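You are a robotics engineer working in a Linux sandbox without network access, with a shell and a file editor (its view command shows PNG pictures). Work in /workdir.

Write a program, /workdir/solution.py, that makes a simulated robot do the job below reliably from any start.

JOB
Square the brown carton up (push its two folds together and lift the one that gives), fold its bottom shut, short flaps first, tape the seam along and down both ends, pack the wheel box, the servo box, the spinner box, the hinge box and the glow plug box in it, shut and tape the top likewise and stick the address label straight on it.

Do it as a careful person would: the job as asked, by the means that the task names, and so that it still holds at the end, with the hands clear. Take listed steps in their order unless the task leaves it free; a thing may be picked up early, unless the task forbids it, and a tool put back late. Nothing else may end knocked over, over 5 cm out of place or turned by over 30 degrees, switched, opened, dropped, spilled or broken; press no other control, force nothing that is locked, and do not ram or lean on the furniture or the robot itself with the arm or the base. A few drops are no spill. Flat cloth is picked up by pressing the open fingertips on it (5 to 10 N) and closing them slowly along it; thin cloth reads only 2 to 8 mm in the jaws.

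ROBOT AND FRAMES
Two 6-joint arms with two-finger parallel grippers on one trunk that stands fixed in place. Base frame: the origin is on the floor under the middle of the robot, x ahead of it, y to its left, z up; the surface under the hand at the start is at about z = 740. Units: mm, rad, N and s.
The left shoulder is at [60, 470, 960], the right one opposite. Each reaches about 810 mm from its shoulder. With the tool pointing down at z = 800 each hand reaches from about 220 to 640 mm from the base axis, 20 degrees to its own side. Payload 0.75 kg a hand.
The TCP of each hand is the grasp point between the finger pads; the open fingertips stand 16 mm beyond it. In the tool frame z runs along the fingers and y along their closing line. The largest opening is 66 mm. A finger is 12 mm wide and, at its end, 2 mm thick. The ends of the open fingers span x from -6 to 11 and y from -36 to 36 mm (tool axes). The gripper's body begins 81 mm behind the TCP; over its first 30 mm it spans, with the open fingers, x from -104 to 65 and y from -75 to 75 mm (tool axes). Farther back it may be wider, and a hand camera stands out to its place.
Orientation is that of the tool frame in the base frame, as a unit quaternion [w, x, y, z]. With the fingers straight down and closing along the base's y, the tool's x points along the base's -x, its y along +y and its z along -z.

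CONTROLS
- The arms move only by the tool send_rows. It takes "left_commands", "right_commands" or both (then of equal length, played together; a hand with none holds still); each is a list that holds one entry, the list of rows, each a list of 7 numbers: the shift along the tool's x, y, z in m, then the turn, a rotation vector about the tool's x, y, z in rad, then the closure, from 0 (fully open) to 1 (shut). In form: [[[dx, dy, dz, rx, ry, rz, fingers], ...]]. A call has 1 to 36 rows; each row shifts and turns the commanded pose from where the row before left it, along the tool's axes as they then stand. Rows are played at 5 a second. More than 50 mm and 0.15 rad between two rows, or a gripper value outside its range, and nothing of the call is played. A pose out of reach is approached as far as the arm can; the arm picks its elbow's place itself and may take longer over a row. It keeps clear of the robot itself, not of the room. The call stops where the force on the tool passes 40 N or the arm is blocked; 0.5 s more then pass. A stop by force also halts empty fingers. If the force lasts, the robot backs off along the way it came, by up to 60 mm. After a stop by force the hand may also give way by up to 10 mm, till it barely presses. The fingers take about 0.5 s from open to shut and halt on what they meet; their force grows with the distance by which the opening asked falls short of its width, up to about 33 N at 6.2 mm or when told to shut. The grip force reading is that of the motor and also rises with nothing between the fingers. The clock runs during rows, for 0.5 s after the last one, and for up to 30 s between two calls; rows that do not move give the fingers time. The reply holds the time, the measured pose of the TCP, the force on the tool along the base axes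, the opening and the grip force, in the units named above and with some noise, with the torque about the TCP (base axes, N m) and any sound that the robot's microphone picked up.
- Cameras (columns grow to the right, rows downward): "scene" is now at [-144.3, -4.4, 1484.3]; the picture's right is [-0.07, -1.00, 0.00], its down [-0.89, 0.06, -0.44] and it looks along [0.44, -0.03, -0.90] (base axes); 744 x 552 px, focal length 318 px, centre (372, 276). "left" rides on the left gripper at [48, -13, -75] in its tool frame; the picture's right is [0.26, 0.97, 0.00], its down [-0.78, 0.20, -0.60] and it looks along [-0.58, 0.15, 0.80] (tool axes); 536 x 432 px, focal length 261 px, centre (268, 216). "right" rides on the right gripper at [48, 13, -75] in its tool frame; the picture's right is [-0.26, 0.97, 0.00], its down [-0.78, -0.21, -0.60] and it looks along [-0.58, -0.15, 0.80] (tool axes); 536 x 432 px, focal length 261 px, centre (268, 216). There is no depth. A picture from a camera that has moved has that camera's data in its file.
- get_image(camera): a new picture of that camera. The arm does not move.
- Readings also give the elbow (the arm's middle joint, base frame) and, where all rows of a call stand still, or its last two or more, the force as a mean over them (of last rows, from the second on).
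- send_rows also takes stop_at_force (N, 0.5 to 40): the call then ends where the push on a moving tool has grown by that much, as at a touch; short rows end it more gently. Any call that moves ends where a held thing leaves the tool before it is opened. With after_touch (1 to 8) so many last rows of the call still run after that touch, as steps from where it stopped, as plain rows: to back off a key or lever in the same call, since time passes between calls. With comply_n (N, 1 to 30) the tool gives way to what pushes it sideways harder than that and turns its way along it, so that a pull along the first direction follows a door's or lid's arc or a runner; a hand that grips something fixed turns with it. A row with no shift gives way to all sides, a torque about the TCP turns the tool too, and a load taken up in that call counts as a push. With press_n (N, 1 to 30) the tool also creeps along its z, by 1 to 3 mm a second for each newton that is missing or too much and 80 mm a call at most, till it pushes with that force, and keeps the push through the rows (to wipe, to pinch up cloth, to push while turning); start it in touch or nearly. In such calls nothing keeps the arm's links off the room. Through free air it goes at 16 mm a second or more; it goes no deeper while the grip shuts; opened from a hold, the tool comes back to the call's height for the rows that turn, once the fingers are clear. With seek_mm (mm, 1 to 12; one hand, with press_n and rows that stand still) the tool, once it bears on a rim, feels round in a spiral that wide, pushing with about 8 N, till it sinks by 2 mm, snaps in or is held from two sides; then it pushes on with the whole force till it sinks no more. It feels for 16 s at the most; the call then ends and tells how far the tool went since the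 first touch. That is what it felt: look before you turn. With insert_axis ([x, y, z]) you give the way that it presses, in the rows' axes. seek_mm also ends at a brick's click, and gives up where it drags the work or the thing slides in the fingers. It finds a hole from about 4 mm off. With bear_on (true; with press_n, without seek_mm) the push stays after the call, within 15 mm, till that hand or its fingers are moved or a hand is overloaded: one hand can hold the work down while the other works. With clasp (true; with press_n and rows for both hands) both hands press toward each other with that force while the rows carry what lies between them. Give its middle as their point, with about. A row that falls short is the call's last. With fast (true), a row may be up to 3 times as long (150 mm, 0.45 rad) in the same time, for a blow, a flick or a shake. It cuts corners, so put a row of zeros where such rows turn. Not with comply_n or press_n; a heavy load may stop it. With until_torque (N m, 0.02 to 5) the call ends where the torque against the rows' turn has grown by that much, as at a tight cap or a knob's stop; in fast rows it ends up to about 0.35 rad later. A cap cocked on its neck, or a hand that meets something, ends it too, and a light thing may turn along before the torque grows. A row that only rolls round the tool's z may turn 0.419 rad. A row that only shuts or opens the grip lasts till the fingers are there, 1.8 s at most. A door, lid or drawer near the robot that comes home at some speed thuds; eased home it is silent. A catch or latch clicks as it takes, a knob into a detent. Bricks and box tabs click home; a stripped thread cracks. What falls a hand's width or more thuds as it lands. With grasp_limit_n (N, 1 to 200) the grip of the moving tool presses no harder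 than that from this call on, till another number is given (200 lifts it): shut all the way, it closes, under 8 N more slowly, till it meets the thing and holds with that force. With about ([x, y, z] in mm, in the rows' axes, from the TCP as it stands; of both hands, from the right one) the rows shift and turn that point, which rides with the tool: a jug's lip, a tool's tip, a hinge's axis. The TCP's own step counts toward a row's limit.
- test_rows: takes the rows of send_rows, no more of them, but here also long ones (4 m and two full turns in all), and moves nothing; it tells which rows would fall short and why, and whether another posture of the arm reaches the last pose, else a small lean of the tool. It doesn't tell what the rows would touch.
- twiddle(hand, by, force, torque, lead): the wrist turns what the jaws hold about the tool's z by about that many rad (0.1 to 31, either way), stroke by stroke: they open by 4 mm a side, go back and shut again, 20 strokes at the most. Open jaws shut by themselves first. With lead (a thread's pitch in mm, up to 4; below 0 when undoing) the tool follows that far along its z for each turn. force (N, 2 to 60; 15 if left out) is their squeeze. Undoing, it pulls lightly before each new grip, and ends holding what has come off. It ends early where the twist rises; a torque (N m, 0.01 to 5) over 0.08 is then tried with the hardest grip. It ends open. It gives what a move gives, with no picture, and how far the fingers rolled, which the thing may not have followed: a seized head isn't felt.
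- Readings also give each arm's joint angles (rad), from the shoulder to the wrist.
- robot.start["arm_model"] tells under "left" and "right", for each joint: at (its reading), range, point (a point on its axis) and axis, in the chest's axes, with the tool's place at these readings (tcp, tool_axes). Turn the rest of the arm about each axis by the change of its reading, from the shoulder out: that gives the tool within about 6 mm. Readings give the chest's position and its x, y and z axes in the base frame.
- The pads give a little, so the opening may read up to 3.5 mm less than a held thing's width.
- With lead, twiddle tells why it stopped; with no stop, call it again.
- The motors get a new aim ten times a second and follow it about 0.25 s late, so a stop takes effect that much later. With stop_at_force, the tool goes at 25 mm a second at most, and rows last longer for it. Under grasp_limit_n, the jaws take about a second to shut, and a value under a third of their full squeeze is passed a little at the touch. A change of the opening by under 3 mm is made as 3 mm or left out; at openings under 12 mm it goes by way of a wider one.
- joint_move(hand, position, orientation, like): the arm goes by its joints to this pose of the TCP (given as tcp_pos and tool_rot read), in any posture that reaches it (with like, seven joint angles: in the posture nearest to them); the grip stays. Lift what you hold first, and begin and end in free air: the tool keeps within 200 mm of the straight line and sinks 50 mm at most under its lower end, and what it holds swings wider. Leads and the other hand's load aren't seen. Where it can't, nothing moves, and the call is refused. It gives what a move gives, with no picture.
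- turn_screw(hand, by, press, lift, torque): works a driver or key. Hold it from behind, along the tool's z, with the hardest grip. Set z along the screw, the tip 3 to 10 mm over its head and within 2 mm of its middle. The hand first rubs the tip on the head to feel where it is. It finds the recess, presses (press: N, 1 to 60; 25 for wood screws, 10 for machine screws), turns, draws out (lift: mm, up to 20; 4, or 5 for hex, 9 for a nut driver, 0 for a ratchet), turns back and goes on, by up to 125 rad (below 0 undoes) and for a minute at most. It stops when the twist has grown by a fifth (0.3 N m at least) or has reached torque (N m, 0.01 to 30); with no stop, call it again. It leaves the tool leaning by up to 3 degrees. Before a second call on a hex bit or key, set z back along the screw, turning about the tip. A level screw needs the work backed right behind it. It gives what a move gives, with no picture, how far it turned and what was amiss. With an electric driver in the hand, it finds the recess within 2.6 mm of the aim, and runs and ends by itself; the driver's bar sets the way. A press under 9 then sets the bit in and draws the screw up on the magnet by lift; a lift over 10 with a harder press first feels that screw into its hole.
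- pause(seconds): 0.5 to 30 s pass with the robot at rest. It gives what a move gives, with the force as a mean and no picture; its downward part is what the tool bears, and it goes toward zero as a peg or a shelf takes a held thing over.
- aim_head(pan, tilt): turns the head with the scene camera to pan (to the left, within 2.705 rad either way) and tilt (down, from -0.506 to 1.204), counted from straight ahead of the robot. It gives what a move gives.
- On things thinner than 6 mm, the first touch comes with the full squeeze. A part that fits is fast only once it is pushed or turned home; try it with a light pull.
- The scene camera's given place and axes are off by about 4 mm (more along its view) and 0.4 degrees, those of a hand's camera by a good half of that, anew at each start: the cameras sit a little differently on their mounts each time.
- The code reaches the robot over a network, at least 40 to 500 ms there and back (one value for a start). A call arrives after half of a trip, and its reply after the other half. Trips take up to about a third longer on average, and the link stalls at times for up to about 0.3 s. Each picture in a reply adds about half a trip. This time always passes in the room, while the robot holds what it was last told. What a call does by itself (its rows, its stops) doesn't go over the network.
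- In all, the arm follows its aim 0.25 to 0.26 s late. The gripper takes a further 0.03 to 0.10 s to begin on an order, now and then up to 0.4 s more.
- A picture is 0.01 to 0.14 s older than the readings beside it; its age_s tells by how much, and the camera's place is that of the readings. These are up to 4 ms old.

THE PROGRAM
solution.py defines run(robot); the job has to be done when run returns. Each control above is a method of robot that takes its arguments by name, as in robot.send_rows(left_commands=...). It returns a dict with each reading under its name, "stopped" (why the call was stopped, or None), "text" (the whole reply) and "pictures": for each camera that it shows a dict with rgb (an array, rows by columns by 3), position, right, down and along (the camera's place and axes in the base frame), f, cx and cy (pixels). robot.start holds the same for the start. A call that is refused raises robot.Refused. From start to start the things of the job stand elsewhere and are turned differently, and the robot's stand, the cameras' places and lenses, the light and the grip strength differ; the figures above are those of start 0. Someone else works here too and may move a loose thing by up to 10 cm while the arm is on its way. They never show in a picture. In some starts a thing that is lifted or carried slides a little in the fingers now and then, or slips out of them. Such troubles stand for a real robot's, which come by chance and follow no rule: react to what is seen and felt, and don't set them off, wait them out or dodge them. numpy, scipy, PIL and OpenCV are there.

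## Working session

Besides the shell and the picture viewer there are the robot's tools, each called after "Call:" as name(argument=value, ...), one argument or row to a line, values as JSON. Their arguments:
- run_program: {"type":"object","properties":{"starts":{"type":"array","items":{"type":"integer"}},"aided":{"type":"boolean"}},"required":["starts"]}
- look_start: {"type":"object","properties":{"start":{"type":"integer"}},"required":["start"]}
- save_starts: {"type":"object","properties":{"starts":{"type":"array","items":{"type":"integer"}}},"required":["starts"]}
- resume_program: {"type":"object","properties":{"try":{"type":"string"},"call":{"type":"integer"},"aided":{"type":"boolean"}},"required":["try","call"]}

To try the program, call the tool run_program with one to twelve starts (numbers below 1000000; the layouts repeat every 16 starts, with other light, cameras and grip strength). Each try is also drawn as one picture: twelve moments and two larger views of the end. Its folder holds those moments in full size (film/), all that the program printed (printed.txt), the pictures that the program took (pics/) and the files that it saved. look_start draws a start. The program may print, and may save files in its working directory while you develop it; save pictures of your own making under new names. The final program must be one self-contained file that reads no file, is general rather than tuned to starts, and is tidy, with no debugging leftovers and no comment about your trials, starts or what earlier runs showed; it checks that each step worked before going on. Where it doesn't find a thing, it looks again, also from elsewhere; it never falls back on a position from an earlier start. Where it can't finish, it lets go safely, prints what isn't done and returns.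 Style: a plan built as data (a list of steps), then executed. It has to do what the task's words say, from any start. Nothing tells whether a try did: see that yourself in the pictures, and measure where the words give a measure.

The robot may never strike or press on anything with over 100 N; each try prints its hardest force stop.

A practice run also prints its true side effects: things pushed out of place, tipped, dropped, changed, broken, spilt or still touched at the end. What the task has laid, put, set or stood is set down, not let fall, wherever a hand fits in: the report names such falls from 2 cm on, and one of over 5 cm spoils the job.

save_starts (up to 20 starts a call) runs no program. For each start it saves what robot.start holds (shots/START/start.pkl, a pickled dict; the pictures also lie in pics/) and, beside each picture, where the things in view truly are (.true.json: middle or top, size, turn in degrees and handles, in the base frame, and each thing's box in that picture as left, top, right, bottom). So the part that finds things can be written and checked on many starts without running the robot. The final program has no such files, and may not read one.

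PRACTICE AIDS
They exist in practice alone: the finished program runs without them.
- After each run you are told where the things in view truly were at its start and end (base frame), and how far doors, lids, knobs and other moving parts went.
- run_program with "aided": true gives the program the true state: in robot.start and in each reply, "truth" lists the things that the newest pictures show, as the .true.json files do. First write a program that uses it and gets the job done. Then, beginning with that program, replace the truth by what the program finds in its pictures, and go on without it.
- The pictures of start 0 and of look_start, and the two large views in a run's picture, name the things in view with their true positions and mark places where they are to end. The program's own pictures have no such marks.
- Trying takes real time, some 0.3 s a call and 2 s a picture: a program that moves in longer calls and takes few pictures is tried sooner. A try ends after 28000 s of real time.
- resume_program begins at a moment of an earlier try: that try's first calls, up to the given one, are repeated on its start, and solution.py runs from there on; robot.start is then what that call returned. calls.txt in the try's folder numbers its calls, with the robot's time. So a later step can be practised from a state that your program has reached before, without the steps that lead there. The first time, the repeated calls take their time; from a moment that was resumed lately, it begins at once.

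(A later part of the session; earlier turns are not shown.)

```bash
cd /workdir; cat src/40_cell.py src/50_carton.py | cut -c1-140 | tail -n +421; cat src/70_boxes.py
```

```text
    cell.grip(dict.fromkeys(cell.arms, 30))
    cell.move(legs(ways, -1))


def bring_to_taping(cell):
    shift_carton(cell, cell.taping_place)


def is_at_taping(cell):
    cell.see_carton()
    return stands_at(cell, cell.taping_place)


# The share of the way, the roll, the height of the grip, the hands' tilt, how far they press, the speed.
TURNING = [(0, 0, 152, 33, -45, 0), (0, 0, 108, 33, -8, 100), (0, 0, 108, 33, 10, 30), (0, 0, 108, 33, 10, 30),
           (0.1, 0, 170, 25, 10, 100), (0.2, 20, 200, 20, 10, 100), (0.3, 50, 205, 12, 10, 120),
           (0.4, 90, 205, 0, 10, 120), (0.5, 130, 205, -12, 10, 120), (0.7, 160, 200, -22, 10, 120),
           (0.9, 180, 160, -28, 10, 120), (1, 180, 108, -33, 10, 100), (1, 180, 80, -33, 10, 40),
           (1, 180, 80, -33, -12, 30)]
DIAGONAL = np.arctan2(WIDTH / 2 + CARD, LENGTH / 2 + CARD)


@motion(BOTH, FULL_OPENING, shared=choices(direction=(1, -1)), steeper=(0, 6, 12))
def roll_over(cell, arm, direction, steeper):
    """Open fingers take two opposite corners between them, and roll the carton over about that diagonal."""
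    first, last = cell.carton.plan - (0, 0, DIAGONAL), cell.packing_place + (0, 0, DIAGONAL)
    out, run = -arm.sign * X, []
    for share, roll, height, tilt, press, _ in TURNING:
        frame = on_bench(*(first + share * (last - first))) @ pose(height * Z, rot_x(direction * rad(roll)))
        axes = tool_axes(-Z * np.tan(rad(tilt + steeper * (share == 0))) - out, x=Z)
        run.append(frame @ tool_at((107.4 - press) * out - arm.sign * 12.4 * Y, axes,
                                   TIP + np.interp(tilt, (-10, 10), (-8.5, 8.5)) * X))
    return run + [shifted(run[-1], -70 * run[-1][:3, 2])]


def turn_over(cell):
    if cell.carton.stance == 'upright':
        return shift_carton(cell, cell.packing_place)
    cell.move(legs(cell.approach(roll_over), 1), speed=[key[5] for key in TURNING[1:]] + [80])
    cell.carton = Carton('upright', cell.packing_place, PI - cell.carton.corner)


def is_upright(cell):
    unturned = Carton('bottom up', cell.taping_place, flaps=[PI / 2] * 4)
    return cell.see_carton(unturned).stance == 'upright' and stands_at(cell, cell.packing_place)


# ---------------------------------------------------------------- the flaps

SHORT, LONG = [1, 3], [0, 2]

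# The flap's angle, the fingertip's distance from its crease and from its middle, the hand's outward tilt and width.
SHORT_FOLD = [(0, 60, 8, 15, 30), (20, 60, 8, 15, 30), (40, 60, 8, 16, 30), (60, 60, 10, 20, 30), (75, 58, 14, 22, 30),
              (90, 56, 18, 22, 22), (110, 55, 25, 17, 14), (130, 55, 25, 13, 14), (145, 55, 25, 8, 14),
              (160, 55, 25, 3, 14), (172, 55, 25, 0, 14)]


def on_flap(out, angle, radius, off=0):
    """A point off a flap's outer face in the carton's frame, given the side it is on and its fold in degrees."""
    hinge = out * (LENGTH / 2, WIDTH / 2, 0) + (SHORT_HINGE if out[0] else LONG_HINGE) * Z
    c, s = np.cos(rad(angle)), np.sin(rad(angle))
    return hinge + radius * (c * Z - s * out) + (CARD + off) * (c * out + s * Z)


def leading_edge(tilt, angle, facing):
    """The edge of the fingertips that meets a flap which is folded by an angle, with the hand tilted outward."""
    return TIP + 8.5 * facing * np.interp(tilt + angle, (80, 100), (1, -1)) * X


def with_flaps(carton, which, angle):
    flaps = carton.flaps.copy()
    flaps[which] = rad(angle)
    return carton.but(flaps=flaps)


@motion(BOTH, 30, side=(1, -1), lean=(22, 29))
def short_fold(cell, arm, deepest, side, lean):
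    """The fingers go astride a short flap and push it with the outer one's pad, for on their slippery ends the open
    carton would shear away. They take it so far down that it springs back no higher than level."""
    out, start = -arm.sign * X, max(0, deg(cell.carton.flaps[SHORT].min()))

    def pad(angle, radius, aside, tilt, width, off=0):
        axes = tool_axes(np.tan(rad(lean)) * side * Y - Z - np.tan(rad(tilt)) * out, x=-side * Y)
        point = on_flap(out, np.clip(angle, start, deepest), radius, off) + aside * side * Y
        return cell.carton.frame @ tool_at(point, axes, TIP + (8.5, width / 2 * np.sign(axes[:, 1] @ out), 0))

    folding = [pad(*key) for key in SHORT_FOLD]
    astride = pad(*SHORT_FOLD[0], off=11)
    return [shifted(astride, 45 * Z), astride] + folding + folding[-2:4:-1] + [shifted(folding[5], 70 * Z)]


def fold_short_flaps(cell, deepest, hold):
    ways, count = cell.approach(short_fold, deepest=deepest), 2 + len(SHORT_FOLD)
    widths = [short_fold.width] + [key[4] for key in SHORT_FOLD]
    cell.move(legs(ways, 1, count), speed=[90] + [55] * 9 + [40] * 2, widths=dict.fromkeys(ways, widths))
    cell.wait(hold)
    cell.carton = with_flaps(cell.carton, SHORT, 92)
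    cell.move(legs(ways, count), speed=90)


def are_folded(cell, pair, least):
    """Whether a pair of flaps is folded by some degrees. If not, the hands may have hidden one from the first look."""
    likely = [cell.carton] + [with_flaps(cell.carton, which, 5) for which in (pair[:1], pair[1:], pair)]
    if cell.see_carton(*likely).flaps[pair].min() < rad(least):
        cell.park()
        cell.see_carton(*likely)
    return cell.carton.flaps[pair].min() >= rad(least)


def short_flaps_are_in(cell, *_):
    return are_folded(cell, SHORT, 55)


@motion(BOTH, 0, facing=(1, -1), tilt=(3, 10, 18), lean=(0, -10, -20))
def long_fold(cell, arm, facing, tilt, lean):
    """The left arm is the softer one in this direction and has to lead, or the carton would slip from between."""
    def tip(angle, radius, off):
        lead = 15 * np.cos(rad(angle)) * ramp(angle, start, start + 14) * (arm is cell.left and not off)
        return tool_at(on_flap(out, angle, radius, off) - lead * out, axes, leading_edge(tilt, angle, facing))

    out = arm.sign * Y
    start = min(deg(cell.carton.flaps[0 if arm is cell.right else 2]), 30)
    keys = [(start, 100, 30), (start, 62, 20)]
    keys += [(start + share * (60 - start), 60 - 8 * share, 0) for share in (0, 0.25, 0.5, 0.75, 1)]
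    keys += [(80, 48, 0), (106, 50, 0), (45, 55, 15), (20, 100, 25)]
    tilt, lean = (40 - tilt, lean) if arm is cell.right else (22 - tilt / 2, 45 + lean)
    axes = tool_axes(-Z - np.tan(rad(tilt)) * out - np.tan(rad(lean)) * X, x=-facing * out)
    return [cell.carton.frame @ tip(*key) for key in keys]


def fold_long_flaps(cell):
    ways = cell.approach(long_fold)
    cell.move(legs(ways, 1, 2), speed=100)
    cell.settle(*cell.arms)
    cell.move(legs(ways, 2, -2), speed=[60] + [50] * 4 + [40] * 2)
    cell.wait(15)
    cell.carton = with_flaps(cell.carton, LONG, 52)
    cell.move(legs(ways, -2), speed=[80, 120])


def long_flaps_are_in(cell):
    return are_folded(cell, LONG, 40)


@motion(BOTH, 0, lean=(28, 22, 34, 40))
def push_outward(cell, arm, lean):
    out = -arm.sign * Y
    keys = [(0, 115, 22), (0, 58, 22), (0, 58, 4), (20, 58, 3), (40, 58, 2), (60, 58, 0), (80, 58, 0), (95, 58, 0),
            (95, 58, 0), (95, 58, 0), (70, 58, 0), (45, 62, 10), (15, 125, 10)]
    return [cell.carton.frame @ tool_at(
        on_flap(out, -angle, radius, -CARD - off),
        tool_axes(arm.sign * np.tan(rad(lean)) * X - Z - np.interp(angle, (60, 120), (0.16, 0)) * out, x=arm.sign * X),
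        TIP) for angle, radius, off in keys]


def spread_long_flaps(cell):
    """Bends the long flaps outward, to make room for a hand in the carton."""
    cell.move(legs(cell.approach(push_outward), 1), speed=[80] * 6 + [40] * 3 + [100] * 3)
    cell.carton = with_flaps(cell.carton, LONG, -50)


def long_flaps_are_out(cell):
    return cell.see_carton(with_flaps(cell.carton, LONG, -10)).flaps[LONG].max() < rad(-36)
# ---------------------------------------------------------------- the boxes

# Where each box goes: along the seam, and on which side of it. The tall ones stay clear of the short flaps' sweep.
SLOTS = {'wheel box': (64, 1), 'servo box': (3, 1), 'spinner box': (8, -1), 'hinge box': (-62, 1),
         'glow plug box': (-62, -1)}


def across(lie, quarter):
    return lie[1 - quarter % 2]


def greatest_roll(lie, quarter):
    """How far the hand may lean along its closing line, with the higher finger still well down beside the box."""
    return min(rad(14), (lie[2] - 14) / (across(lie, quarter) + 10))


def box_grasp(lie, quarter=0, pitch=17, skew=0, side=0):
    """The tool's pose in a box's frame: turned by some quarters, pitched about the closing line, askew, and rolled
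    to one side."""
    roll = side * greatest_roll(lie, quarter)
    height = max(lie[2] - 20, 2.5 + 8.5 * np.sin(rad(pitch)) + (across(lie, quarter) / 2 + 10) * abs(roll))
    ahead = 10 if lie[0] > 80 else (lie[2] - height) / 2 * np.tan(rad(pitch - 17))
    axes = rot_z(rad(skew)) @ rot_x(roll) @ tool_axes((-np.sin(rad(pitch)), 0, -np.cos(rad(pitch))), x=X)
    return pose(axes=rot_z(quarter * PI / 2)) @ tool_at(vec(-ahead, 0, height), axes, TIP)


@motion('left', 60, quarter=(0, 2))
def grasp_of_a_box(cell, _, name, **grasp):
    """From where the hand looks at a box, where it grasps it, and the box lifted over its neighbours."""
    frame, lie = cell.boxes[name]
    if across(lie, grasp['quarter']) + 0.45 * abs(grasp.get('skew', 0)) > 59:
        return []
    at = frame @ box_grasp(lie, **grasp)
    return [shifted(at, -85 * at[:3, 2]), shifted(at, -40 * at[:3, 2]), at, shifted(at, 50 * Z)]


@motion('left', 60, quarter=(0, 2, 1, 3), pitch=(17, 30, 40, 48), skew=(0, 16, -16, 28, -28), side=(0, 1, -1))
def carrying_aside(cell, arm, name, spot, quarter, pitch, skew, side):
    lie = cell.boxes[name][1]
    run = grasp_of_a_box.make(cell, arm, name, quarter=quarter, pitch=pitch, skew=skew, side=side)
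    down = spot @ shifted(box_grasp(lie, quarter, pitch), abs(side) * 2 * Z)
    return run and run + [shifted(down, 50 * Z), down, shifted(down, -70 * down[:3, 2])]


def over_the_slot(carton, name):
    along, side = SLOTS[name]
    return carton.base @ pose((0.3 * along, 15, 222), tool_axes(-Z, x=-side * Y))


@motion('left', 50, ('carton', 'bench'))
def lowering_into_the_carton(cell, _, name, lie):
    """Near the carton's ends the box goes down aslant, so that the hand passes the short flaps."""
    along, side = SLOTS[name]
    base, lean = cell.carton.base, np.sign(along) * rad(15) * (abs(along) > 30)
    slot = base @ pose((along, side * (21 if lie[0] > 80 else 35), 7 if lean else 5), rot_z(-side * PI / 2))
    slot = turned(slot, -lean * base[:3, 1], apply(base, (along - np.sign(along) * lie[1] / 2, 0, 7)))
    down = slot @ box_grasp(lie)
    up = Z - np.tan(lean) * base[:3, 0]
    return [over_the_slot(cell.carton, name), shifted(down, 85 * up), shifted(down, 40 * up), down]


def at_box(cell, action, name):
    """A motion as it applies to one box."""
    return action._replace(width=cell.boxes[name][1][1] + 16, touched=(name,))


def can_be_taken(cell, name, frame, options=grasp_of_a_box.options):
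    """Whether a box that lies there can be taken beside the open carton, with reach to spare: as packing needs it,
    or by other grasps."""
    packing = Carton('upright', cell.packing_place, flaps=rad([-50, 0, -50, 0]))
    supposed = cell.supposing(boxes={**cell.boxes, name: (frame, cell.boxes[name][1])},
                              carton=cell.carton if cell.carton.stance == 'upright' else packing)
    cost, ways = supposed.weigh(at_box(cell, grasp_of_a_box, name)._replace(options=options), name=name)
    return cost < 13 and bool(cell.left.ways([shifted(p, 16 * cell.left.outward(p)) for p in ways[cell.left].run]))


def pick_box(cell, action, name):
    """Grasps a box in the best way of a motion that begins with its grasp. Returns that way."""
    arm = cell.left

    def box_stays():
        before, lie = cell.boxes[name]
        found = cell.box_in(cell.look(arm), name, (before, (130, 130)))
        if found and np.array_equal(found[1], lie):
            cell.boxes[name] = found
        else:
            cell.see_box(name)
        frame, now = cell.boxes[name]
        turn = wrap(plan_of(frame)[2] - plan_of(before)[2], PI)
        cell.boxes[name] = on_bench(*frame[:2, 3], plan_of(before)[2] + turn), now
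        return norm(frame[:2, 3] - before[:2, 3]) < 14 and abs(turn) < 0.2 and np.array_equal(now, lie)

    way = cell.approach(at_box(cell, action, name), box_stays, name=name)[arm]
    width = across(cell.boxes[name][1], way.option['quarter'])
    cell.move({arm: way.run[1]}, widths={arm: width + 20 + abs(way.option.get('skew', 0)) / 4})
    cell.settle(arm)
    frame, lie = cell.boxes[name]
    found = cell.box_in(cell.look(arm), name, (frame, (130, 130)))
    log('   close', found and found[0][:2, 3] - frame[:2, 3])
    if found and gap(found[0], frame)[0] > 14:
        cell.move({arm: way.run[0]})
        raise Trouble(f'the {name} no longer lies under the fingers')
    cell.move({arm: way.run[2]}, speed=60, dwell=1)
    cell.pinch(name, {arm: width - 2}, 5)
    arm.hold(name, inverse(frame) @ way.run[2], [(0, 0, lie[2] / 2, norm(lie[:2]) / 2)],
             [shifted(way.run[3], 70 * Z - 20 * arm.outward(frame)), way.run[3], way.run[2], way.run[0]])
    return way


def set_down(cell):
    """Opens the left hand's fingers a little. Returns whether its box was still between them."""
    arm = cell.left
    held = arm.width > arm.girth - 6
    cell.grip({arm: arm.girth + 9})
    arm.hold(None)
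    return held


def room_needed(cell, carton):
    """Balls (centres, radii) that cover where the carton will stand, and where the left hand goes to square it up."""
    taping, packing = on_bench(*cell.taping_place), on_bench(*cell.packing_place)
    centres = np.vstack([apply(taping, [(0, 0, 20)]), apply(packing, grid((-55, 0, 55), (-20, 20), 20))])
    radii = vec(160, *[105] * 6)
    if carton.stance == 'lying':
        track = cell.supposing(boxes={}, carton=carton).choose(push_on_the_folds)[cell.left].track
        hand, sizes = cell.left.balls(track, 0)
        edge = apply(carton.base, grid(np.linspace(-110, 110, 9), [(LENGTH + WIDTH) / 2 - 15], 10))
        centres, radii = np.vstack([centres, edge, *hand]), np.r_[radii, [28] * 9, np.tile(sizes + 8, len(hand))]
    return centres, radii


def keeps_out(lie, frame, room):
    return (box_distance(*block(lie * (-0.5, -0.5, 0), lie * (0.5, 0.5, 1), frame), room[0]) > room[1]).all()


def may_stay(cell, name, room):
    frame, lie = cell.boxes[name]
    return keeps_out(lie, frame, room) and can_be_taken(cell, name, frame, carrying_aside.options)


def free_spots(cell, name, room, count=5):
    """The nearest frames to which a box can be moved; if none is left from which it can be packed, then others."""
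    (frame, lie), shoulder = cell.boxes[name], cell.left.shoulder
    places = apply(cell.mat, grid(np.arange(FRONT_EDGE + 45, 160, 22), np.arange(LEFT_EDGE - 45, 200, -22), 10))
    reach = norm((places - shoulder)[:, :2], axis=1)
    gaps = np.min([box_distance(*box, places) for box in cell.obstacles('bench', name).values()], axis=0)
    usable = (reach > 230) & (reach < 600) & (gaps > lie[1] / 2 + 30) & (gaps > lie[0] / 2 + 12)
    effort = norm(places - frame[:3, 3], axis=1) + 3 * np.maximum(0, lie[0] / 2 + 40 - gaps) + 5 * np.maximum(0, reach - 530)
    turn = plan_of(frame)[2] - yaw_of(frame[:3, 3] - shoulder)
    free = [on_bench(*place[:2], turn + yaw_of(place - shoulder)) for place in places[usable][effort[usable].argsort()]]
    free, spots = [spot for spot in free if keeps_out(lie, shifted(spot, -12 * Y), room)], []
    for action in (grasp_of_a_box, carrying_aside):
        for spot in free:
            if (len(spots) < count and all(gap(spot, other)[0] > 40 for other in spots)
                    and can_be_taken(cell, name, shifted(spot, -12 * Y), action.options)):
                spots.append(spot)
        if spots:
            break
    return spots


def move_aside(cell, name, room):
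    arm = cell.left
    way = pick_box(cell, carrying_aside._replace(shared=choices(spot=free_spots(cell, name, room))), name)
    cell.move({arm: way.run[3]}, speed=100)
    cell.make_sure_of(arm)
    cell.swing({arm: way._replace(track=way.track[4 * DENSITY:])}, speed=150)
    cell.move({arm: way.run[5]}, speed=60, dwell=1)
    if arm.at[2, 3] > arm.goal[2, 3] + 15:
        raise Mishap(f'something lies where the {name} was to go')
    held = set_down(cell)
    cell.move({arm: way.run[6]})
    if not held:
        raise Trouble(f'the {name} has slipped out of the fingers')
    cell.boxes[name] = way.option['spot'], cell.boxes[name][1]


def make_room(cell):
    """Moves aside the boxes that are in the way of the carton or would be out of reach behind it, and the flat carton
    if a hand has no room beside it."""
    nudge = needed_nudge(cell)
    room = room_needed(cell, nudged(cell.carton, **nudge) if nudge else cell.carton)
    for name in sorted(cell.boxes, key=lambda name: cell.boxes[name][0][1, 3]):
        if not may_stay(cell, name, room):
            move_aside(cell, name, room)
    if nudge:
        nudge_carton(cell, nudge)


def has_room(cell):
    cell.park()
    view = cell.look()
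    for name in cell.boxes:
        cell.see_box(name, view)
    if needed_nudge(cell):
        return False
    centres, radii = room_needed(cell, cell.carton)
    return all(may_stay(cell, name, (centres, radii - 8)) for name in cell.boxes)


def pack(cell, name):
    arm = cell.left
    cell.park(cell.right)
    if not arm.held:
        if not can_be_taken(cell, name, cell.boxes[name][0]):
            move_aside(cell, name, room_needed(cell, cell.carton))
        pick_box(cell, grasp_of_a_box, name)
        cell.move({arm: arm.way_back[1::-1]})
        cell.make_sure_of(arm)
    cell.see_carton()
    way = cell.approach(lowering_into_the_carton, name=name, lie=cell.boxes[name][1])[arm]
    cell.make_sure_of(arm)
    cell.move({arm: way.run[1:]}, speed=[150, 120, 50], dwell=1)
    if set_down(cell):
        del cell.boxes[name]
    cell.move({arm: way.run[2::-1]})


def is_packed(cell, name):
    """Whether the fingers have set the box down in the carton, or the hand's camera sees it there.
    If not, it is found again on the bench."""
    arm = cell.left
    if name in cell.boxes and not arm.held:
        looking = cell.visit({arm: [over_the_slot(cell.carton, name)]}, {arm: FULL_OPENING})
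        if looking and lies_inside(cell.look(arm), name, cell.carton):
            del cell.boxes[name]
        else:
            cell.see_box(name)
    return name not in cell.boxes
```

```bash
cd /workdir; cat src/80_label.py src/30_finders.py
```

```text
# ---------------------------------------------------------------- the label

PINCHED_AT = vec(-40, 0, 0)  # in the label's frame
# The fingertips' way from there, ahead and up. The label droops, so the hand draws back as it lays it down.
PEELING = [(-42, 12), (0, 3), (-12, 6), (-25, 30), (-25, 110)]
LAYING = [(16, 80), (16, 52), (9, 40), (4, 25), (0, 8)]
LEAVING = [(0, 12), (-32, 13), (-70, 40), (-70, 90)]
DABS = (47, 28, 9, -9, -28, -47)


def label_place(carton, side):
    """Where the label goes: on one long flap, along the seam."""
    return carton.frame @ pose((0, 34 * side, LONG_HINGE + CARD))


def label_route(frame, grasp, keys):
    return [frame @ shifted(grasp, (ahead, 0, up)) for ahead, up in keys]


def label_grasp(facing, tilt, swerve, **_):
    return tool_at(PINCHED_AT, rot_y(rad(tilt)) @ tool_axes(heading(rad(swerve)), y=facing * Z), TIP)


@motion('right', 24, ('label', 'carton'), side=(1, -1), facing=(1, -1), tilt=(20, 28, 36), swerve=(0, -15, 15, 30))
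def work_with_the_label(cell, _, **option):
    """The hand pinches the label's free end, peels it off its feeder, lays it on the carton and draws away."""
    peeling = label_route(cell.label, label_grasp(**option), PEELING)
    laying = label_route(label_place(cell.carton, option['side']), label_grasp(**option), LAYING + LEAVING)
    return peeling + [blend(peeling[-1], laying[0], k / 4) for k in (1, 2, 3)] + laying


def take_label(cell):
    arm = cell.right

    def label_stays():
        before, seen = cell.label, find_label(cell.look(), (cell.label, (110, 110)))
        cell.label = before if seen is None else seen
        return gap(before, cell.label)[0] < 12

    cell.park()
    cell.see_carton()
    cell.see_label()
    way = cell.approach(work_with_the_label, label_stays)[arm]
    cell.settle(arm)
    cell.move({arm: way.run[1]}, speed=60, dwell=1)
    cell.grip({arm: 0})
    cell.move({arm: way.run[2:9]}, speed=[30, 50, 100] + [150] * 4)
    arm.hold('label', label_grasp(**way.option), np.c_[grid((-30, 0, 30), (-20, 20), -20), [20] * 6], way.run[4::-1])


def drooping(x, y, yaw, *bends):
    """The white part of a label that hangs from the fingers as three stiff strips, having slid in them a little."""
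    frame, strips = pose(PINCHED_AT, rot_y(bends[0])) @ pose((x, y, 0), rot_z(yaw)) @ pose(-17 * X), []
    for length, bend in zip((38, 38, 23.5), (0, *bends[1:])):
        frame = frame @ pose(axes=rot_y(bend))
        strips.append(apply(frame, cuboid((0, -38, 0), (length, 38, 0))))
        frame = frame @ pose(38 * X)
    return np.array(strips)


def holds_label(cell):
    """Whether the head sees the label in the fingers; notes how it sits there."""
    arm = cell.right
    if not arm.held:
        return False
    view, frame, tilt = cell.look(), arm.at @ inverse(arm.grasp), np.arccos(abs(arm.grasp[2, 1]))
    (x, y, yaw, *_), support = fit([(view, whitish(view))], lambda values: apply(frame, drooping(*values)),
                                   (0, 0, 0, tilt, 0.25, 0.1), (5, 8, 0.15, 0.02, 0.1, 0.1), (12, 8, 4, 3))
    log('   held', x, y, deg(yaw), support)
    if support < 0.4:
        arm.hold(None)
        return False
    arm.grasp = turned(shifted(arm.grasp, (-x, -y, 0)), -yaw * Z, PINCHED_AT)
    return True


@motion('right', 0, side=(1, -1))
def laying_of_the_label(cell, arm, side):
    return label_route(label_place(cell.carton, side), arm.grasp, LAYING + LEAVING)


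@motion('left', 44, ('carton', 'other arm'), tilt=(42, 34, 50), facing=(1, -1))
def pressing_on(cell, _, side, tilt, facing):
    """Dabs all along the label; rubbing would drag the carton."""
    axes = tool_axes(-Z - np.tan(rad(tilt)) * X, y=facing * Y)
    keys = [(95, 80), (60, 35)] + [(x, z) for x in DABS for z in (14, -11, -11, -11, 14)] + [(-40, 70)]
    return [label_place(cell.carton, side) @ tool_at(vec(x, 0, z), axes, TIP - 8.5 * facing * X) for x, z in keys]


def stick_label(cell):
    """The right hand lays the label down and lets go once the left one presses on it."""
    left, right = cell.arms
    if not right.held:
        raise Trouble('no hand holds the label')
    laying = cell.approach(laying_of_the_label)[right]
    pressing = cell.choose(pressing_on, side=laying.option['side'])
    cell.swing(pressing, {left: pressing_on.width})
    cell.settle(right)
    cell.move({right: laying.run[1:len(LAYING)]}, speed=40)
    cell.move(legs(pressing, 1, 15), speed=70)
    cell.move({right: laying.run[len(LAYING):]}, speed=[20, 30, 100, 100], widths={right: 8})
    right.hold(None)
    cell.label_on_top = label_place(cell.carton, laying.option['side'])
    cell.move(legs(pressing, 15), speed=70)


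def label_is_on(cell):
    """Whether the label lies flat, straight and wholly on the carton's top."""
    if cell.label_on_top is None:
        return False
    cell.park()
    top, view = cell.see_carton().frame @ pose((LONG_HINGE + CARD) * Z), cell.look()
    (x, y, yaw), support = fit([(view, whitish(view))], lambda p: apply(top @ pose((*p[:2], 0), rot_z(p[2])), LABEL_WHITE),
                               plan_of(inverse(top) @ cell.label_on_top), (15, 15, 0.1), (12, 8, 4, 3))
    log('   on', x, y, deg(yaw), support)
    return support > 0.7 and abs(yaw) < rad(6) and abs(x) < LENGTH / 2 - LABEL_HALF[0] and abs(y) < 44
# ---------------------------------------------------------------- the boxes, the tape gun and the label

FRONT_EDGE, LEFT_EDGE, LEAFLET_FOOT = -170, 595, 145  # in the mat's frame

BOXES = {'hinge box': (vec(58, 40, 20), 45), 'glow plug box': (vec(56, 36, 22), 3), 'wheel box': (vec(92, 50, 26), 138),
         'servo box': (vec(62, 45, 30), 223), 'spinner box': (vec(56, 42, 40), 20)}  # size and hue

# The gun's frame lies in its handle: x toward the roller, y toward the roll, z up as it lies on the bench.
ROLL_MIDDLE, ROLLER, NOSE, HELD_AT = vec(131, 27.3, 0), vec(237, -32, 0), vec(245, -34, -29), vec(61, 0, 0)
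RIM = np.array([heading(a) for a in np.arange(32) * PI / 16])
TAPE = np.array([np.vstack([rim - 25 * Z, rim + 23 * Z])  # on the roll, and from there round the roller
                 for rim in (ROLL_MIDDLE + 53.3 * RIM, np.vstack([ROLLER + 11 * RIM[1:], (178, 53, 0)]))])
HANDLE = np.array([[(x, s * y, k * z) for x in (-56, 70) for s in (1, -1) for k in (1, -1)
                    for y, z in ((10.5, 11.4), (6.5, 16.4))]])
GUN_HEIGHT = 29.0

# The label's frame lies in its middle, x toward its printed header.
LABEL_HALF, FEEDER_HEIGHT = vec(57, 38, 0), 74.0
LABEL_WHITE = cuboid((-57, -38, 0), (42.5, 38, 0))[None]
FEEDER = cuboid((-24, -58, -FEEDER_HEIGHT), (84, 58, -1.5))[None]


def densest(view, image, region, height, blur):
    """Where in a region (frame, half sizes) an image is fullest at some height over the bench, and how full."""
    frame, half = region
    xs, ys = (np.arange(-h, h + 1, 3) for h in half)
    points = apply(frame, grid(xs, ys)).reshape(len(xs), len(ys), 3) * (1, 1, 0) + (BENCH + height) * Z
    plan = cv2.GaussianBlur(view.at(points, image) * view.sees(points), (0, 0), blur / 3)
    return points.reshape(-1, 3)[plan.argmax()], plan.max()


def filled(view, image, middle, radius):
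    """The convex patch that the image's marks span within some distance of a point, and its middle at that height."""
    patch = np.zeros(image.shape, np.uint8)
    size = view.focal * radius / ((middle - view.eye) @ view.pose[:3, 2])
    cv2.circle(patch, view.project(middle).astype(int).tolist(), int(size), 1, -1)
    _, parts, stats, _ = cv2.connectedComponentsWithStats(patch * (image > 0.5))
    areas = stats[1:, cv2.CC_STAT_AREA]
    patch[:] = 0
    if len(areas):
        large = np.isin(parts, 1 + np.flatnonzero(areas > 0.1 * areas.max()))
        cv2.fillConvexPoly(patch, cv2.convexHull(cv2.findNonZero(np.uint8(large))), 1)
        middle = view.onto(np.argwhere(patch).mean(0)[::-1] + 0.5, middle[2])
    return cv2.GaussianBlur(np.float32(patch), (0, 0), 0.7), middle


def find_box(view, name, region, mat):
    """A box's frame on the bench and its size as it lies (length, width, height), or None."""
    size, hue = BOXES[name]
    image = view.tint(hue, 8, 0.28, 0.42) if hue < 90 else view.tint(hue, 20, 0.18, 0.3)
    places = apply(inverse(mat), view.onto(np.indices(image.shape[::-1]).T + 0.5, BENCH + size[2]))
    image[(places[..., 0] < FRONT_EDGE - size[2]) | (places[..., 1] > LEFT_EDGE - 10)] = 0
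    if hue > 200:
        on_mat = (view.covered_by(apply(mat, MAT * 1.04), 4) > 0) & (image > 0.5)
        if on_mat.any():
            image[on_mat & (view.saturation < 1.45 * min(np.median(view.saturation[on_mat]), 0.45))] = 0
    middle, fullness = densest(view, image, region, size[2] * 0.7, 14)
    if fullness < 0.12:
        return None
    middle = filled(view, image, middle, 0.8 * norm(size))[1]
    image, middle = filled(view, image, middle, 0.5 * norm(size) + 18)
    results = []
    for order, handicap in (((0, 1, 2), 0), ((0, 2, 1), 0.15), ((1, 2, 0), 0.15)):
        lie = size[list(order)]
        shape = cuboid(lie * (-0.5, -0.5, 0), lie * (0.5, 0.5, 1))[None]
        rough, _ = search(view, image, shape, on_bench(*middle[:2], 0), 21, rad(np.arange(0, 180, 10)), 3)
        plan, support = fit([(view, image)], lambda p: apply(on_bench(*p), shape), plan_of(rough), (10, 10, 0.2), (6, 3))
        results.append((support - handicap, on_bench(*plan), lie))
        if results[0][0] > 0.75:
            break
    support, frame, lie = max(results, key=lambda result: result[0])
    return (frame, lie) if support > 0.45 else None


def lies_inside(view, name, carton):
    """Whether a box shows in the open carton. Those that are near the card's hue have a stronger colour than it."""
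    size, hue = BOXES[name]
    floor = apply(carton.base, grid(range(-100, 101, 5), range(-65, 66, 5), 10))
    card = np.median(view.at(floor, view.saturation)[view.at(floor, cardlike(view)) > 0.5])
    image = view.tint(hue, 8, 1.25 * card, 1.45 * card) if hue < 90 else view.tint(hue, 20, 0.18, 0.3)
    return densest(view, image * (view.light > 0.25), (carton.base, (96, 62)), size[2] + 5, 14)[1] > 0.15


def gun_sights(view):
    return [(view, edges_in(view.tint(31, 9, 0.5, 0.75))), (view, edges_in(view.tint(217, 18, 0.15, 0.4)))]


def find_gun(view, region):
    """The frame of the tape gun as it lies on the bench, or None."""
    hub, fullness = densest(view, view.tint(217, 18, 0.45, 0.65), region, 52, 24)
    if fullness < 0.4:
        return None
    blue, yaws = view.tint(217, 18, 0.2, 0.4), rad(np.arange(-180, 180, 3))
    frames = [tool_at(hub - 23 * Z, rot_z(yaw), ROLL_MIDDLE) for yaw in yaws]
    spine = np.array([apply(frame, grid(range(-40, 61, 5), [0], 14)) for frame in frames])
    rough = plan_of(frames[np.argmax((view.at(spine, blue) * view.sees(spine)).sum(1))])

    def model(plan):
        frame = shifted(on_bench(*plan), GUN_HEIGHT * Z)
        return [(view.pose, apply(frame, TAPE[:1])), (view.pose, apply(frame, HANDLE))]

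    plan, counts = adjust(gun_sights(view), model, rough, vec(20, 20, 0.1), (16, 8, 4, 3) if view.arm else (5, 3, 2))
    if (counts[:, 0] < np.maximum(0.35 * counts[:, 1], 12)).any():
        return None
    return shifted(on_bench(*plan), GUN_HEIGHT * Z)


def find_held_gun(view, frame):
    """The frame of the tape gun in the hand, given where it would be had it not slid or twisted, or None."""
    def placed(values):
        return frame @ pose(HELD_AT + values[:3], rot_y(values[3])) @ pose(-HELD_AT)

    def model(values):
        return [(view.pose, apply(placed(values), part)) for part in (TAPE, HANDLE)]

    fits = (adjust(gun_sights(view), model, vec(0, 0, 0, twist), vec(1.5, 3, 8, 0.1), (8, 4, 3))
            for twist in rad([0, -9, 9, -18, 18]))
    values, counts = max(fits, key=lambda found: found[1][:, 0].sum())
    return placed(values) if counts[0, 0] > max(0.3 * counts[0, 1], 40) else None


def whitish(view):
    return np.float32(ramp(view.light, 1.05, 1.55) * ramp(view.saturation, 0.3, 0.2))


def find_label(view, region):
    """The frame of the label as it lies on its feeder, or None."""
    dark, white = np.float32(ramp(view.light, 0.9, 0.6)), whitish(view)
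    size = int(view.focal * 16 / norm(region[0][:3, 3] - view.eye)) // 2 * 2 + 1
    white = cv2.morphologyEx(white, cv2.MORPH_CLOSE, np.ones((size, size), np.uint8))
    middle, fullness = densest(view, white, region, FEEDER_HEIGHT, 24)
    if fullness < 0.5:
        return None
    rough, _ = search(view, white, LABEL_WHITE, pose(middle), 36, rad(np.arange(-36, 37, 4)), 3)

    def model(plan):
        frame = shifted(on_bench(*plan), FEEDER_HEIGHT * Z)
        return [(view.pose, apply(frame, LABEL_WHITE)), (view.pose, apply(frame, FEEDER))]

    sights = [(view, edges_in(white)), (view, edges_in(dark))]
    plan, counts = adjust(sights, model, plan_of(rough), vec(10, 10, 0.1), (8, 4, 3) if view.arm else (4, 2))
    return shifted(on_bench(*plan), FEEDER_HEIGHT * Z) if counts[0, 0] > max(0.6 * counts[0, 1], 20) else None
```

```bash
cd /workdir; cat src/20_sight.py; cat tools/build.py; cat tools/over
```

```text
# ---------------------------------------------------------------- pictures

class View:
    """A picture, where its camera truly was, and what stood in its way: balls (centres, radii) and boxes."""

    def __init__(self, picture, arm=None, balls=(np.zeros((0, 3)), np.zeros(0)), screens=(STAND,)):
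        self.rgb = np.asarray(picture['rgb'], np.float32)
        self.focal, self.middle = picture['f'], vec(picture['cx'], picture['cy'])
        axes = Rotation.from_matrix(np.column_stack([picture['right'], picture['down'], picture['along']]))
        self.pose = self.told = pose(picture['position'], axes.as_matrix())
        self.arm, self.balls, self.screens = arm, balls, screens
        self.doubtful = np.zeros(self.rgb.shape[:2], np.float32)
        if arm:
            self.joints = arm.joints.copy()
            self.residue = inverse(arm.ideal(arm.joints)) @ arm.read_pose
            self.mount = inverse(arm.read_pose) @ self.told
            self.pose = self.placed(arm.errors)

    def placed(self, errors):
        """The camera's pose under a guess at its errors (those of its arm, if it rides on one)."""
        if not self.arm:
            return self.told @ pose(errors[:3], rot(errors[3:]))
        mount = pose(self.mount[:3, 3] + errors[12:15], rot(errors[15:18]) @ self.mount[:3, :3])
        return self.arm.true(self.joints, errors) @ self.residue @ mount

    @property
    def eye(self):
        return self.pose[:3, 3]

    def project(self, points, camera=None):
        local = apply(inverse(self.pose if camera is None else camera), points)
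        return local[..., :2] / np.maximum(local[..., 2:], 1) * self.focal + self.middle

    def onto(self, pixels, height):
        """The points at some height that show in these pixels."""
        rays = (pixels - self.middle) / self.focal @ self.pose[:3, :2].T + self.pose[:3, 2]
        return self.eye + rays * (height - self.eye[2]) / rays[..., 2:]

    def sees(self, points, margin=4):
        """Which points lie inside the picture and are not hidden."""
        pixels = self.project(points)
        inside = ((pixels > margin) & (pixels < vec(*self.rgb.shape[1::-1]) - margin)).all(-1)
        centres, radii = self.balls[0] - self.eye, self.balls[1]
        far = norm(points - self.eye, axis=-1, keepdims=True)
        depth = (points - self.eye) / far @ centres.T
        square = (centres ** 2).sum(1)
        blocked = (depth > 0) & (depth < far) & (square - depth ** 2 < radii ** 2) & (square > 2 * radii ** 2)
        return inside & ~blocked.any(-1) & ~self.screened(points) & (self.sample(pixels, self.doubtful) < 0.5)

    def screened(self, points):
        hidden = np.zeros(points.shape[:-1], bool)
        for frame, half in self.screens:
            eye = apply(inverse(frame), self.eye)
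            rays = apply(inverse(frame), points) - eye + 1e-9
            low, high = (-half - 3 - eye) / rays, (half + 3 - eye) / rays
            enter, leave = np.minimum(low, high).max(-1), np.maximum(low, high).min(-1)
            hidden |= (enter < leave) & (enter > 0) & (enter < 1)
        return hidden

    def sample(self, pixels, image):
        """The image's values at an array of pixel places; zero outside it."""
        places = np.float32(np.clip(pixels - 0.5, -9, 9999)).reshape(1, -1, 2)
        parts = [cv2.remap(image, places[:, i:i + 30000], None, cv2.INTER_LINEAR)[0]
                 for i in range(0, places.shape[1], 30000)]
        return np.concatenate(parts or [image[0, :0]]).reshape(pixels.shape[:-1] + image.shape[2:])

    def at(self, points, image):
        return self.sample(self.project(points), image)

    def covered_by(self, solids, margin=0):
        """1 for the pixels on which convex solids fall, or within some pixels of them."""
        mask = np.zeros(self.rgb.shape[:2], np.uint8)
        for pixels in np.clip(self.project(solids), -5000, 5000):
            cv2.fillConvexPoly(mask, cv2.convexHull(np.int32(pixels)), 1)
        return cv2.dilate(mask, np.ones((2 * margin + 1,) * 2, np.uint8))

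    def profiles(self, pixels, normals, offsets, image):
        """The image along short lines through the pixels, smoothed a little across them."""
        lines = pixels[:, None] + normals[:, None] * offsets[..., None]
        return sum(self.sample(lines + k * normals[:, None, ::-1] * (1, -1), image) for k in (-1, 0, 1)) / 3

    def balance(self, grey):
        """Works out colour measures, given the colour that the bare bench has in this camera."""
        red, green, blue = np.moveaxis(cv2.GaussianBlur(self.rgb, (0, 0), 0.6) / np.float32(grey), 2, 0)
        self.light = (red + green + blue) / 3
        a, b = red - (green + blue) / 2, 0.866 * (green - blue)
        self.hue, self.saturation = deg(np.arctan2(b, a)), np.hypot(a, b) / (self.light + 0.08)
        self.redness = cv2.blur(red - green, (3, 3)) / (cv2.blur(red + green, (3, 3)) + 0.01)
        return self

    def tint(self, hue, spread, low, high):
        """0 to 1 for each pixel: how far its saturation goes from low to high, if it is near a hue (degrees)."""
        off = np.abs(wrap(self.hue - hue, 360))
        return np.float32(ramp(self.saturation, low, high) * ramp(off, 1.3 * spread, 0.7 * spread))


def ramp(values, low, high):
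    return np.clip((values - low) / (high - low), 0, 1)


def peaks(scores, offsets):
    """For each row of scores, the offset of its peak and the score there (zero if the peak is at an end)."""
    rows, best = np.arange(len(scores)), scores.argmax(1)
    k = np.clip(best, 1, len(offsets) - 2)
    a, b, c = (scores[rows, k + d] for d in (-1, 0, 1))
    share = np.clip(0.5 * (a - c) / np.minimum(a - 2 * b + c, -1e-6), -1, 1)
    return offsets[k] + share * (offsets[1] - offsets[0]), np.where(best == k, b, 0)


def grid(xs, ys, z=0):
    return np.array([(x, y, z) for x in xs for y in ys], float)


def on_bench(x, y, yaw):
    return pose((x, y, BENCH), rot_z(yaw))


def plan_of(frame):
    return vec(*frame[:2, 3], yaw_of(frame[:3, 0]))


# ---------------------------------------------------------------- fitting shapes to pictures
# A shape is an array of convex solids, each given by its corners.

SIGNS = np.array([(x, y, z) for x in (-1, 1) for y in (-1, 1) for z in (-1, 1)], float)


def cuboid(low, high):
    return (vec(*high) + low + SIGNS * (vec(*high) - low)) / 2


def outline(view, shape, count=150):
    """Points along a shape's outline, as weights on its corners, and the outward normals in the picture."""
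    pixels = view.project(shape).reshape(-1, 2)
    hulls = [k * len(solid) + cv2.convexHull(np.float32(solid), returnPoints=False).ravel()
             for k, solid in enumerate(pixels.reshape(len(shape), -1, 2))]
    starts, ends = np.concatenate(hulls), np.concatenate([np.roll(hull, -1) for hull in hulls])
    runs = pixels[ends] - pixels[starts]
    lengths = norm(runs, axis=1) + 1e-9
    normals = runs[:, ::-1] * (1, -1) / lengths[:, None]
    spacing = max(1.5, cv2.arcLength(cv2.convexHull(np.float32(pixels)), True) / count)
    counts = np.round(lengths / spacing).astype(int)
    edge = np.repeat(np.arange(len(counts)), counts)
    share = np.concatenate([(np.arange(n) + 0.5) / max(n, 1) for n in counts])
    weights = np.zeros((len(edge), len(pixels)))
    weights[np.arange(len(edge)), starts[edge]], weights[np.arange(len(edge)), ends[edge]] = 1 - share, share
    beside = view.project(weights @ shape.reshape(-1, 3)) + 0.2 * normals[edge]
    beyond = beside @ normals.T - (pixels[starts] * normals).sum(1)
    firsts = np.cumsum([0] + [len(hull) for hull in hulls[:-1]])
    free = (np.maximum.reduceat(beyond, firsts, axis=1) > 0).all(1)
    return weights[free], normals[edge][free]


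def search(view, image, shape, frame, reach, yaws, step):
    """Shifts (by up to reach) and turns a shape's frame to where the image best shows it. Returns frame and score."""
    steps = np.arange(-reach, reach + 1e-6, step)
    shifts = grid(steps, steps)
    best = frame, 0
    for yaw in yaws:
        trial = turned(frame, yaw * Z, frame[:3, 3])
        weights, normals = outline(view, apply(trial, shape), 70)
        points = weights @ apply(trial, shape).reshape(-1, 3)
        out = 1.2 * step * normals @ view.pose[:3, :2].T
        places = points + shifts[:, None]
        falls = view.at(places - out, image) - view.at(places + out, image)
        scores = (falls * ~view.screened(places + out)).mean(1) if len(points) else np.zeros(1)
        if scores.max() > best[1]:
            best = shifted(trial, shifts[scores.argmax()]), scores.max()
    return best


def edges_in(image):
    """A marker that finds where an image falls off near a shape's outline."""
    def mark(view, shape, reach):
        weights, normals = outline(view, shape)
        seen = view.sees(weights @ shape.reshape(-1, 3))
        weights, normals = weights[seen], normals[seen]
        if not seen.any():
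            return weights, normals, normals, 0
        pixels = view.project(weights @ shape.reshape(-1, 3))
        offsets = np.arange(-reach - 2.5, reach + 2.51, 0.5)
        kernel = np.float32([[1, 2, 3, 3, 2, 0, -2, -3, -3, -2, -1]]) / 11
        falls = cv2.filter2D(view.profiles(pixels, normals, offsets, image), -1, kernel)[:, 5:-5]
        shift, fall = peaks(falls - 0.1 * (offsets[5:-5] / reach) ** 2, offsets[5:-5])
        pixels = pixels + normals * shift[:, None]
        inner, outer = (view.sample(pixels + k * normals, view.light) for k in (-3, 3))
        found = (fall > 0.25) & (inner > 0) & (outer > 0)
        return weights[found], normals[found], pixels[found], seen.sum()
    return mark


def adjust(sights, model, guess, spread, reaches):
    """Fits values so that shapes match pictures. A sight is a view and a marker; model(values) gives a camera pose
    and a shape for each. Returns the values and, for each sight, how many marks agree and how many were in sight."""
    steps = np.zeros(len(guess))
    for reach in reaches:
        marks = []
        for (view, marker), (camera, shape) in zip(sights, model(guess + steps * spread)):
            view.pose = camera
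            marks.append(marker(view, shape, reach))

        def misses(trial):
            placed = model(guess + trial * spread)
            return [((view.project(weights @ shape.reshape(-1, 3), camera) - pixels) * normals).sum(1)
                    for (view, _), (camera, shape), (weights, normals, pixels, _) in zip(sights, placed, marks)]

        def softened(trial):
            miss, scale = np.concatenate(misses(trial)), max(0.8, reach / 5)
            return np.r_[np.sign(miss) * scale * np.sqrt(np.log1p((miss / scale) ** 2)), 1.5 * trial]

        steps = least_squares(softened, steps, max_nfev=6).x
    return guess + steps * spread, np.array([((np.abs(miss) < 1.5).sum(), mark[3])
                                             for miss, mark in zip(misses(steps), marks)])


def fit(pictures, shape, guess, spread, reaches=(8, 5, 3, 3)):
    """Fits the values of a shape to (view, image) pairs. Returns them and the share of its outline borne out."""
    def model(values):
        solids = shape(values)
        return [(view.pose, solids) for view, _ in pictures]

    sights = [(view, edges_in(image)) for view, image in pictures]
    values, counts = adjust(sights, model, vec(*guess), vec(*spread), reaches)
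    return values, counts[:, 0].sum() / max(30, counts[:, 1].sum())


# ---------------------------------------------------------------- the carton
# Its frame lies in the middle of the walls: x along the seam, z toward the flaps that are worked on.

LENGTH, WIDTH, CARD = 220.0, 150.0, 3.5
LONG_HINGE, SHORT_HINGE, FLAP = 51.0, 47.0, 75.0
LYING = np.column_stack([Y, -Z, -X])
FLAT = rad(2)


def carton_shape(corner=PI / 2, upper=(0, 0, 0, 0), lower=(0, 0, 0, 0)):
    """Walls and flaps (on the sides +y, -x, -y, +x), each flap folded inward by its angle."""
    long, short = LENGTH * X, WIDTH * heading(corner)
    corners = np.array([long + short, short - long, -long - short, long - short]) / 2
    slabs = []
    for k in range(4):
        a, b = corners[k], corners[(k + 1) % 4]
        along, hinge = unit(b - a), SHORT_HINGE if k % 2 else LONG_HINGE
        out = vec(along[1], -along[0], 0)
        slabs.append((a - hinge * Z, b - a, 2 * hinge * Z, CARD * out))
        for up, angle in ((Z, upper[k]), (-Z, lower[k])):
            c, s = np.cos(angle), np.sin(angle)
            slabs.append((a + hinge * up + 2 * along, b - a - 4 * along, FLAP * (c * up - s * out),
                          CARD * (c * out + s * up)))
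    slabs = np.array(slabs)
    return slabs[:, :1] + (SIGNS + 1) / 2 @ slabs[:, 1:]


def lying(x, y, yaw, corner):
    """The frame of the carton as it lies on its front wall, bottom flaps toward the robot."""
    return on_bench(x, y, yaw) @ pose((CARD + WIDTH / 2 * np.sin(corner)) * Z, LYING)


def cardlike(view):
    return view.tint(35, 22, 0.08, 0.3) * np.float32(ramp(view.saturation, 0.92, 0.72))


class Carton:
    """A state of the carton: its stance ('lying', 'bottom up' or 'upright'), its place (x, y, yaw), the angle at its
    corners, and how far the flaps at its upper end are folded inward."""

    def __init__(self, stance, plan, corner=PI / 2, flaps=(0, 0, 0, 0)):
        self.stance, self.plan, self.corner, self.flaps = stance, vec(*plan), corner, vec(*flaps)
        self.base = on_bench(*plan)
        height = LONG_HINGE + (1 if stance == 'upright' else FLAP)
        self.frame = lying(*plan, corner) if stance == 'lying' else shifted(self.base, height * Z)
        self.solids = carton_shape(corner, flaps, [PI / 2 if stance == 'upright' else 0] * 4)
        self.shape = apply(self.frame, self.solids)
        self.support = 0

    def but(self, **changes):
        return Carton(**{'stance': self.stance, 'plan': self.plan, 'corner': self.corner, 'flaps': self.flaps, **changes})

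    @property
    def bounds(self):
        return block(self.solids.min((0, 1)), self.solids.max((0, 1)), self.frame)

    def fitted(self, view):
        """The like state that fits a picture best, with the share of its outline that the picture bears out."""
        def state(values):
            return Carton(self.stance, values[:3], values[3], values[4:])

        give = [0.002] * 5 if self.corner <= FLAT else [0.15] + [0.03] * 4 if self.stance == 'lying' else [0.08] + [0.25] * 4
        values, support = fit([(view, cardlike(view))], lambda v: state(v).shape,
                              np.r_[self.plan, self.corner, self.flaps], [15, 15, 0.15] + give, (10, 6, 4, 3))
        found = state(values).but(corner=self.corner) if self.corner <= FLAT else state(values)
        found.support = support
        return found

    def sought(self, view):
        """The same, for a carton that may have been moved."""
        rough, _ = search(view, cv2.blur(cardlike(view), (5, 5)), apply(inverse(self.base), self.shape), self.base,
                          140, rad(np.arange(-48, 49, 6)), 7)
        return self.but(plan=plan_of(rough)).fitted(view)


def find_carton(view, likely):
    """The carton's state in a picture, given the states that it is likely to be in, or None."""
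    found = max((guess.fitted(view) for guess in likely), key=lambda state: state.support)
    if found.support < 0.75:
        found = max([found] + [guess.sought(view) for guess in likely], key=lambda state: state.support)
    return found if found.support > 0.6 else None


# ---------------------------------------------------------------- the mat, by which all cameras are calibrated

MAT_HALF, LINE_HALF = vec(142, 207, 0), vec(140.7, 205.7, 0)
MAT = cuboid(-MAT_HALF, MAT_HALF)[None]
LINE = np.vstack([grid((-1, 1), np.linspace(-0.96, 0.96, 44)), grid(np.linspace(-0.95, 0.95, 30), (-1, 1))])
ARM_ERRORS = np.r_[0.02, 0.015, 0.015, 0.05, 0.04, 0.04, [4] * 3, [0.004] * 3, [2] * 3, [0.003] * 3]
HEAD_ERRORS = vec(4, 4, 7, 0.006, 0.006, 0.006)


def bluish(view):
    return view.tint(215, 40, 0.1, 0.3)


def white_line(view, points, reach):
    """A marker that finds the mat's white line near the points where it is expected."""
    inward = -np.trunc(LINE) @ rot_z(yaw_of(points[1] - points[0]) - PI / 2).T
    pixels = view.project(points)
    runs = view.project(points + np.cross(inward, Z)) - pixels
    normals = runs[:, ::-1] * (1, -1) / (norm(runs, axis=1, keepdims=True) + 1e-9)
    scale = ((view.project(points + inward) - pixels) * normals).sum(1, keepdims=True)
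    normals, beside = normals * np.sign(scale), np.maximum(2, 2.5 * np.abs(scale))
    offsets = np.arange(-reach, reach + 0.1, 0.5)
    on, inner, outer = (view.profiles(pixels, normals, offsets + k * beside, view.light) for k in (0, 1, -1))
    on_mat = view.profiles(pixels, normals, offsets + 1.6 * beside, bluish(view)) > 0.5
    shift, height = peaks((2 * on - inner - outer) / (on + 0.05) * on_mat * (on > np.maximum(inner, outer)), offsets)
    seen = view.sees(points, -reach)
    found = (height > 0.15) & seen
    return np.eye(len(points))[found], normals[found], (pixels + normals * shift[:, None])[found], seen.sum()


def bench_grey(views):
    """The colour of the bare bench in some views of one camera."""
    spots = grid(range(250, 600, 12), range(-650, 500, 12), BENCH)
    colours = np.vstack([view.at(spots, view.rgb)[view.sees(spots)] for view in views])
    colours = colours[np.ptp(colours, axis=1) < 0.2 * colours.mean(1)]
    if len(colours) < 30:
        raise Trouble('a camera does not see the bench')
    light = colours.mean(1)
    return colours[(light >= np.percentile(light, 45)) & (light <= np.percentile(light, 75))].mean(0)


def find_mat(view):
    """The mat's rough frame in a picture of the head camera."""
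    covered = np.maximum(bluish(view), 0.5 * cardlike(view))
    rough, _ = search(view, cv2.blur(covered, (5, 5)), MAT, on_bench(440, -80, 0), 220, rad(np.arange(-12, 13, 3)), 7)
    plan, support = fit([(view, bluish(view))], lambda p: apply(on_bench(*p), MAT), plan_of(rough), (30, 30, 0.1))
    if support < 0.15:
        raise Trouble('the packing mat is not to be seen')
    return on_bench(*plan)


def calibrate(views, mat, flat):
    """Fits the errors of all cameras and both arms so that the mat's line and the flat carton fall where the views
    show them. Returns the mat's frame, the errors by camera, and by camera how many marks agree."""
    shape, names = carton_shape(FLAT), [view.arm.side if view.arm else 'scene' for view in views]

    def split(values):
        return {'scene': values[6:12], 'left': values[12:30], 'right': values[30:]}

    def model(values):
        line, carton = apply(on_bench(*values[:3]), LINE * LINE_HALF), apply(lying(*values[3:6], FLAT), shape)
        cameras = [view.placed(split(values)[name]) for view, name in zip(views, names)]
        return [(camera, part) for camera in cameras for part in (line, carton)]

    sights = [(view, marker) for view in views for marker in (white_line, edges_in(cardlike(view)))]
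    values, counts = adjust(sights, model, np.r_[plan_of(mat), flat, np.zeros(42)],
                            np.r_[[10, 10, 0.02] * 2, HEAD_ERRORS, ARM_ERRORS, ARM_ERRORS], (32, 20, 10, 5, 3))
    agreeing = {name: counts[np.repeat(names, 2) == name, 0].sum() for name in set(names)}
    return on_bench(*values[:3]), split(values), agreeing
# build.py [last=N] [exp=dev/x.py] [runs/X/state_NN.pkl] -> solution.py = src + harness (+ experiment, + embedded state)
# build.py final -> solution.py = src/*.py
import os,json,sys,glob,base64,zlib,ast,pickletools
s='\n\n'.join(open(f).read() for f in sorted(glob.glob('/workdir/src/*.py')))
A=sys.argv[1:]; opt=dict(a.split('=') for a in A if '=' in a); st=[a for a in A if a.endswith('.pkl')]
if 'final' not in A:
    s+=open('/workdir/dev/harness.py').read()+(open(opt['exp']).read() if 'exp' in opt else '')+'\nLAST=%s\n'%opt.get('last',99)
    blobs=[]
    for f in st:   # several states: the one whose camera matches robot.start is used
        raw=open(f,'rb').read(); d=os.path.dirname(f); n=next(a for o,a,p in pickletools.genops(raw) if o.name.startswith('BININT'))
        key={c:json.load(open(g[0]))['f'] for c in('scene','left','right') for g in [glob.glob(f'/workdir/runs/*_{d.split("_")[-1]}/pics/000_{c}.json')] if g}
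        blobs.append((key,base64.b64encode(zlib.compress(raw)).decode())); print(os.path.basename(d),'call',n)
    s+='STATE=%r\n'%blobs
ast.parse(s); open(opt.get('out','/workdir/solution.py'),'w').write(s)
#!/bin/bash
# over RUN : failure overview
for d in /workdir/runs/$(printf %03d $1)_start*; do echo "## $(basename $d)"; awk '/^==/{h=$2" "$3" "$4" "$5; next} /TROUBLE|CHECK FAILED|GAVE UP|Traceback|Error|^END|   gun |   held|   on |   tape/{print "  ["h"]" $0}' $d/out.txt | sed 's/array//g; s/  */ /g' | grep -v "${V:-XXXX}" | cut -c1-${W:-170}; done
```

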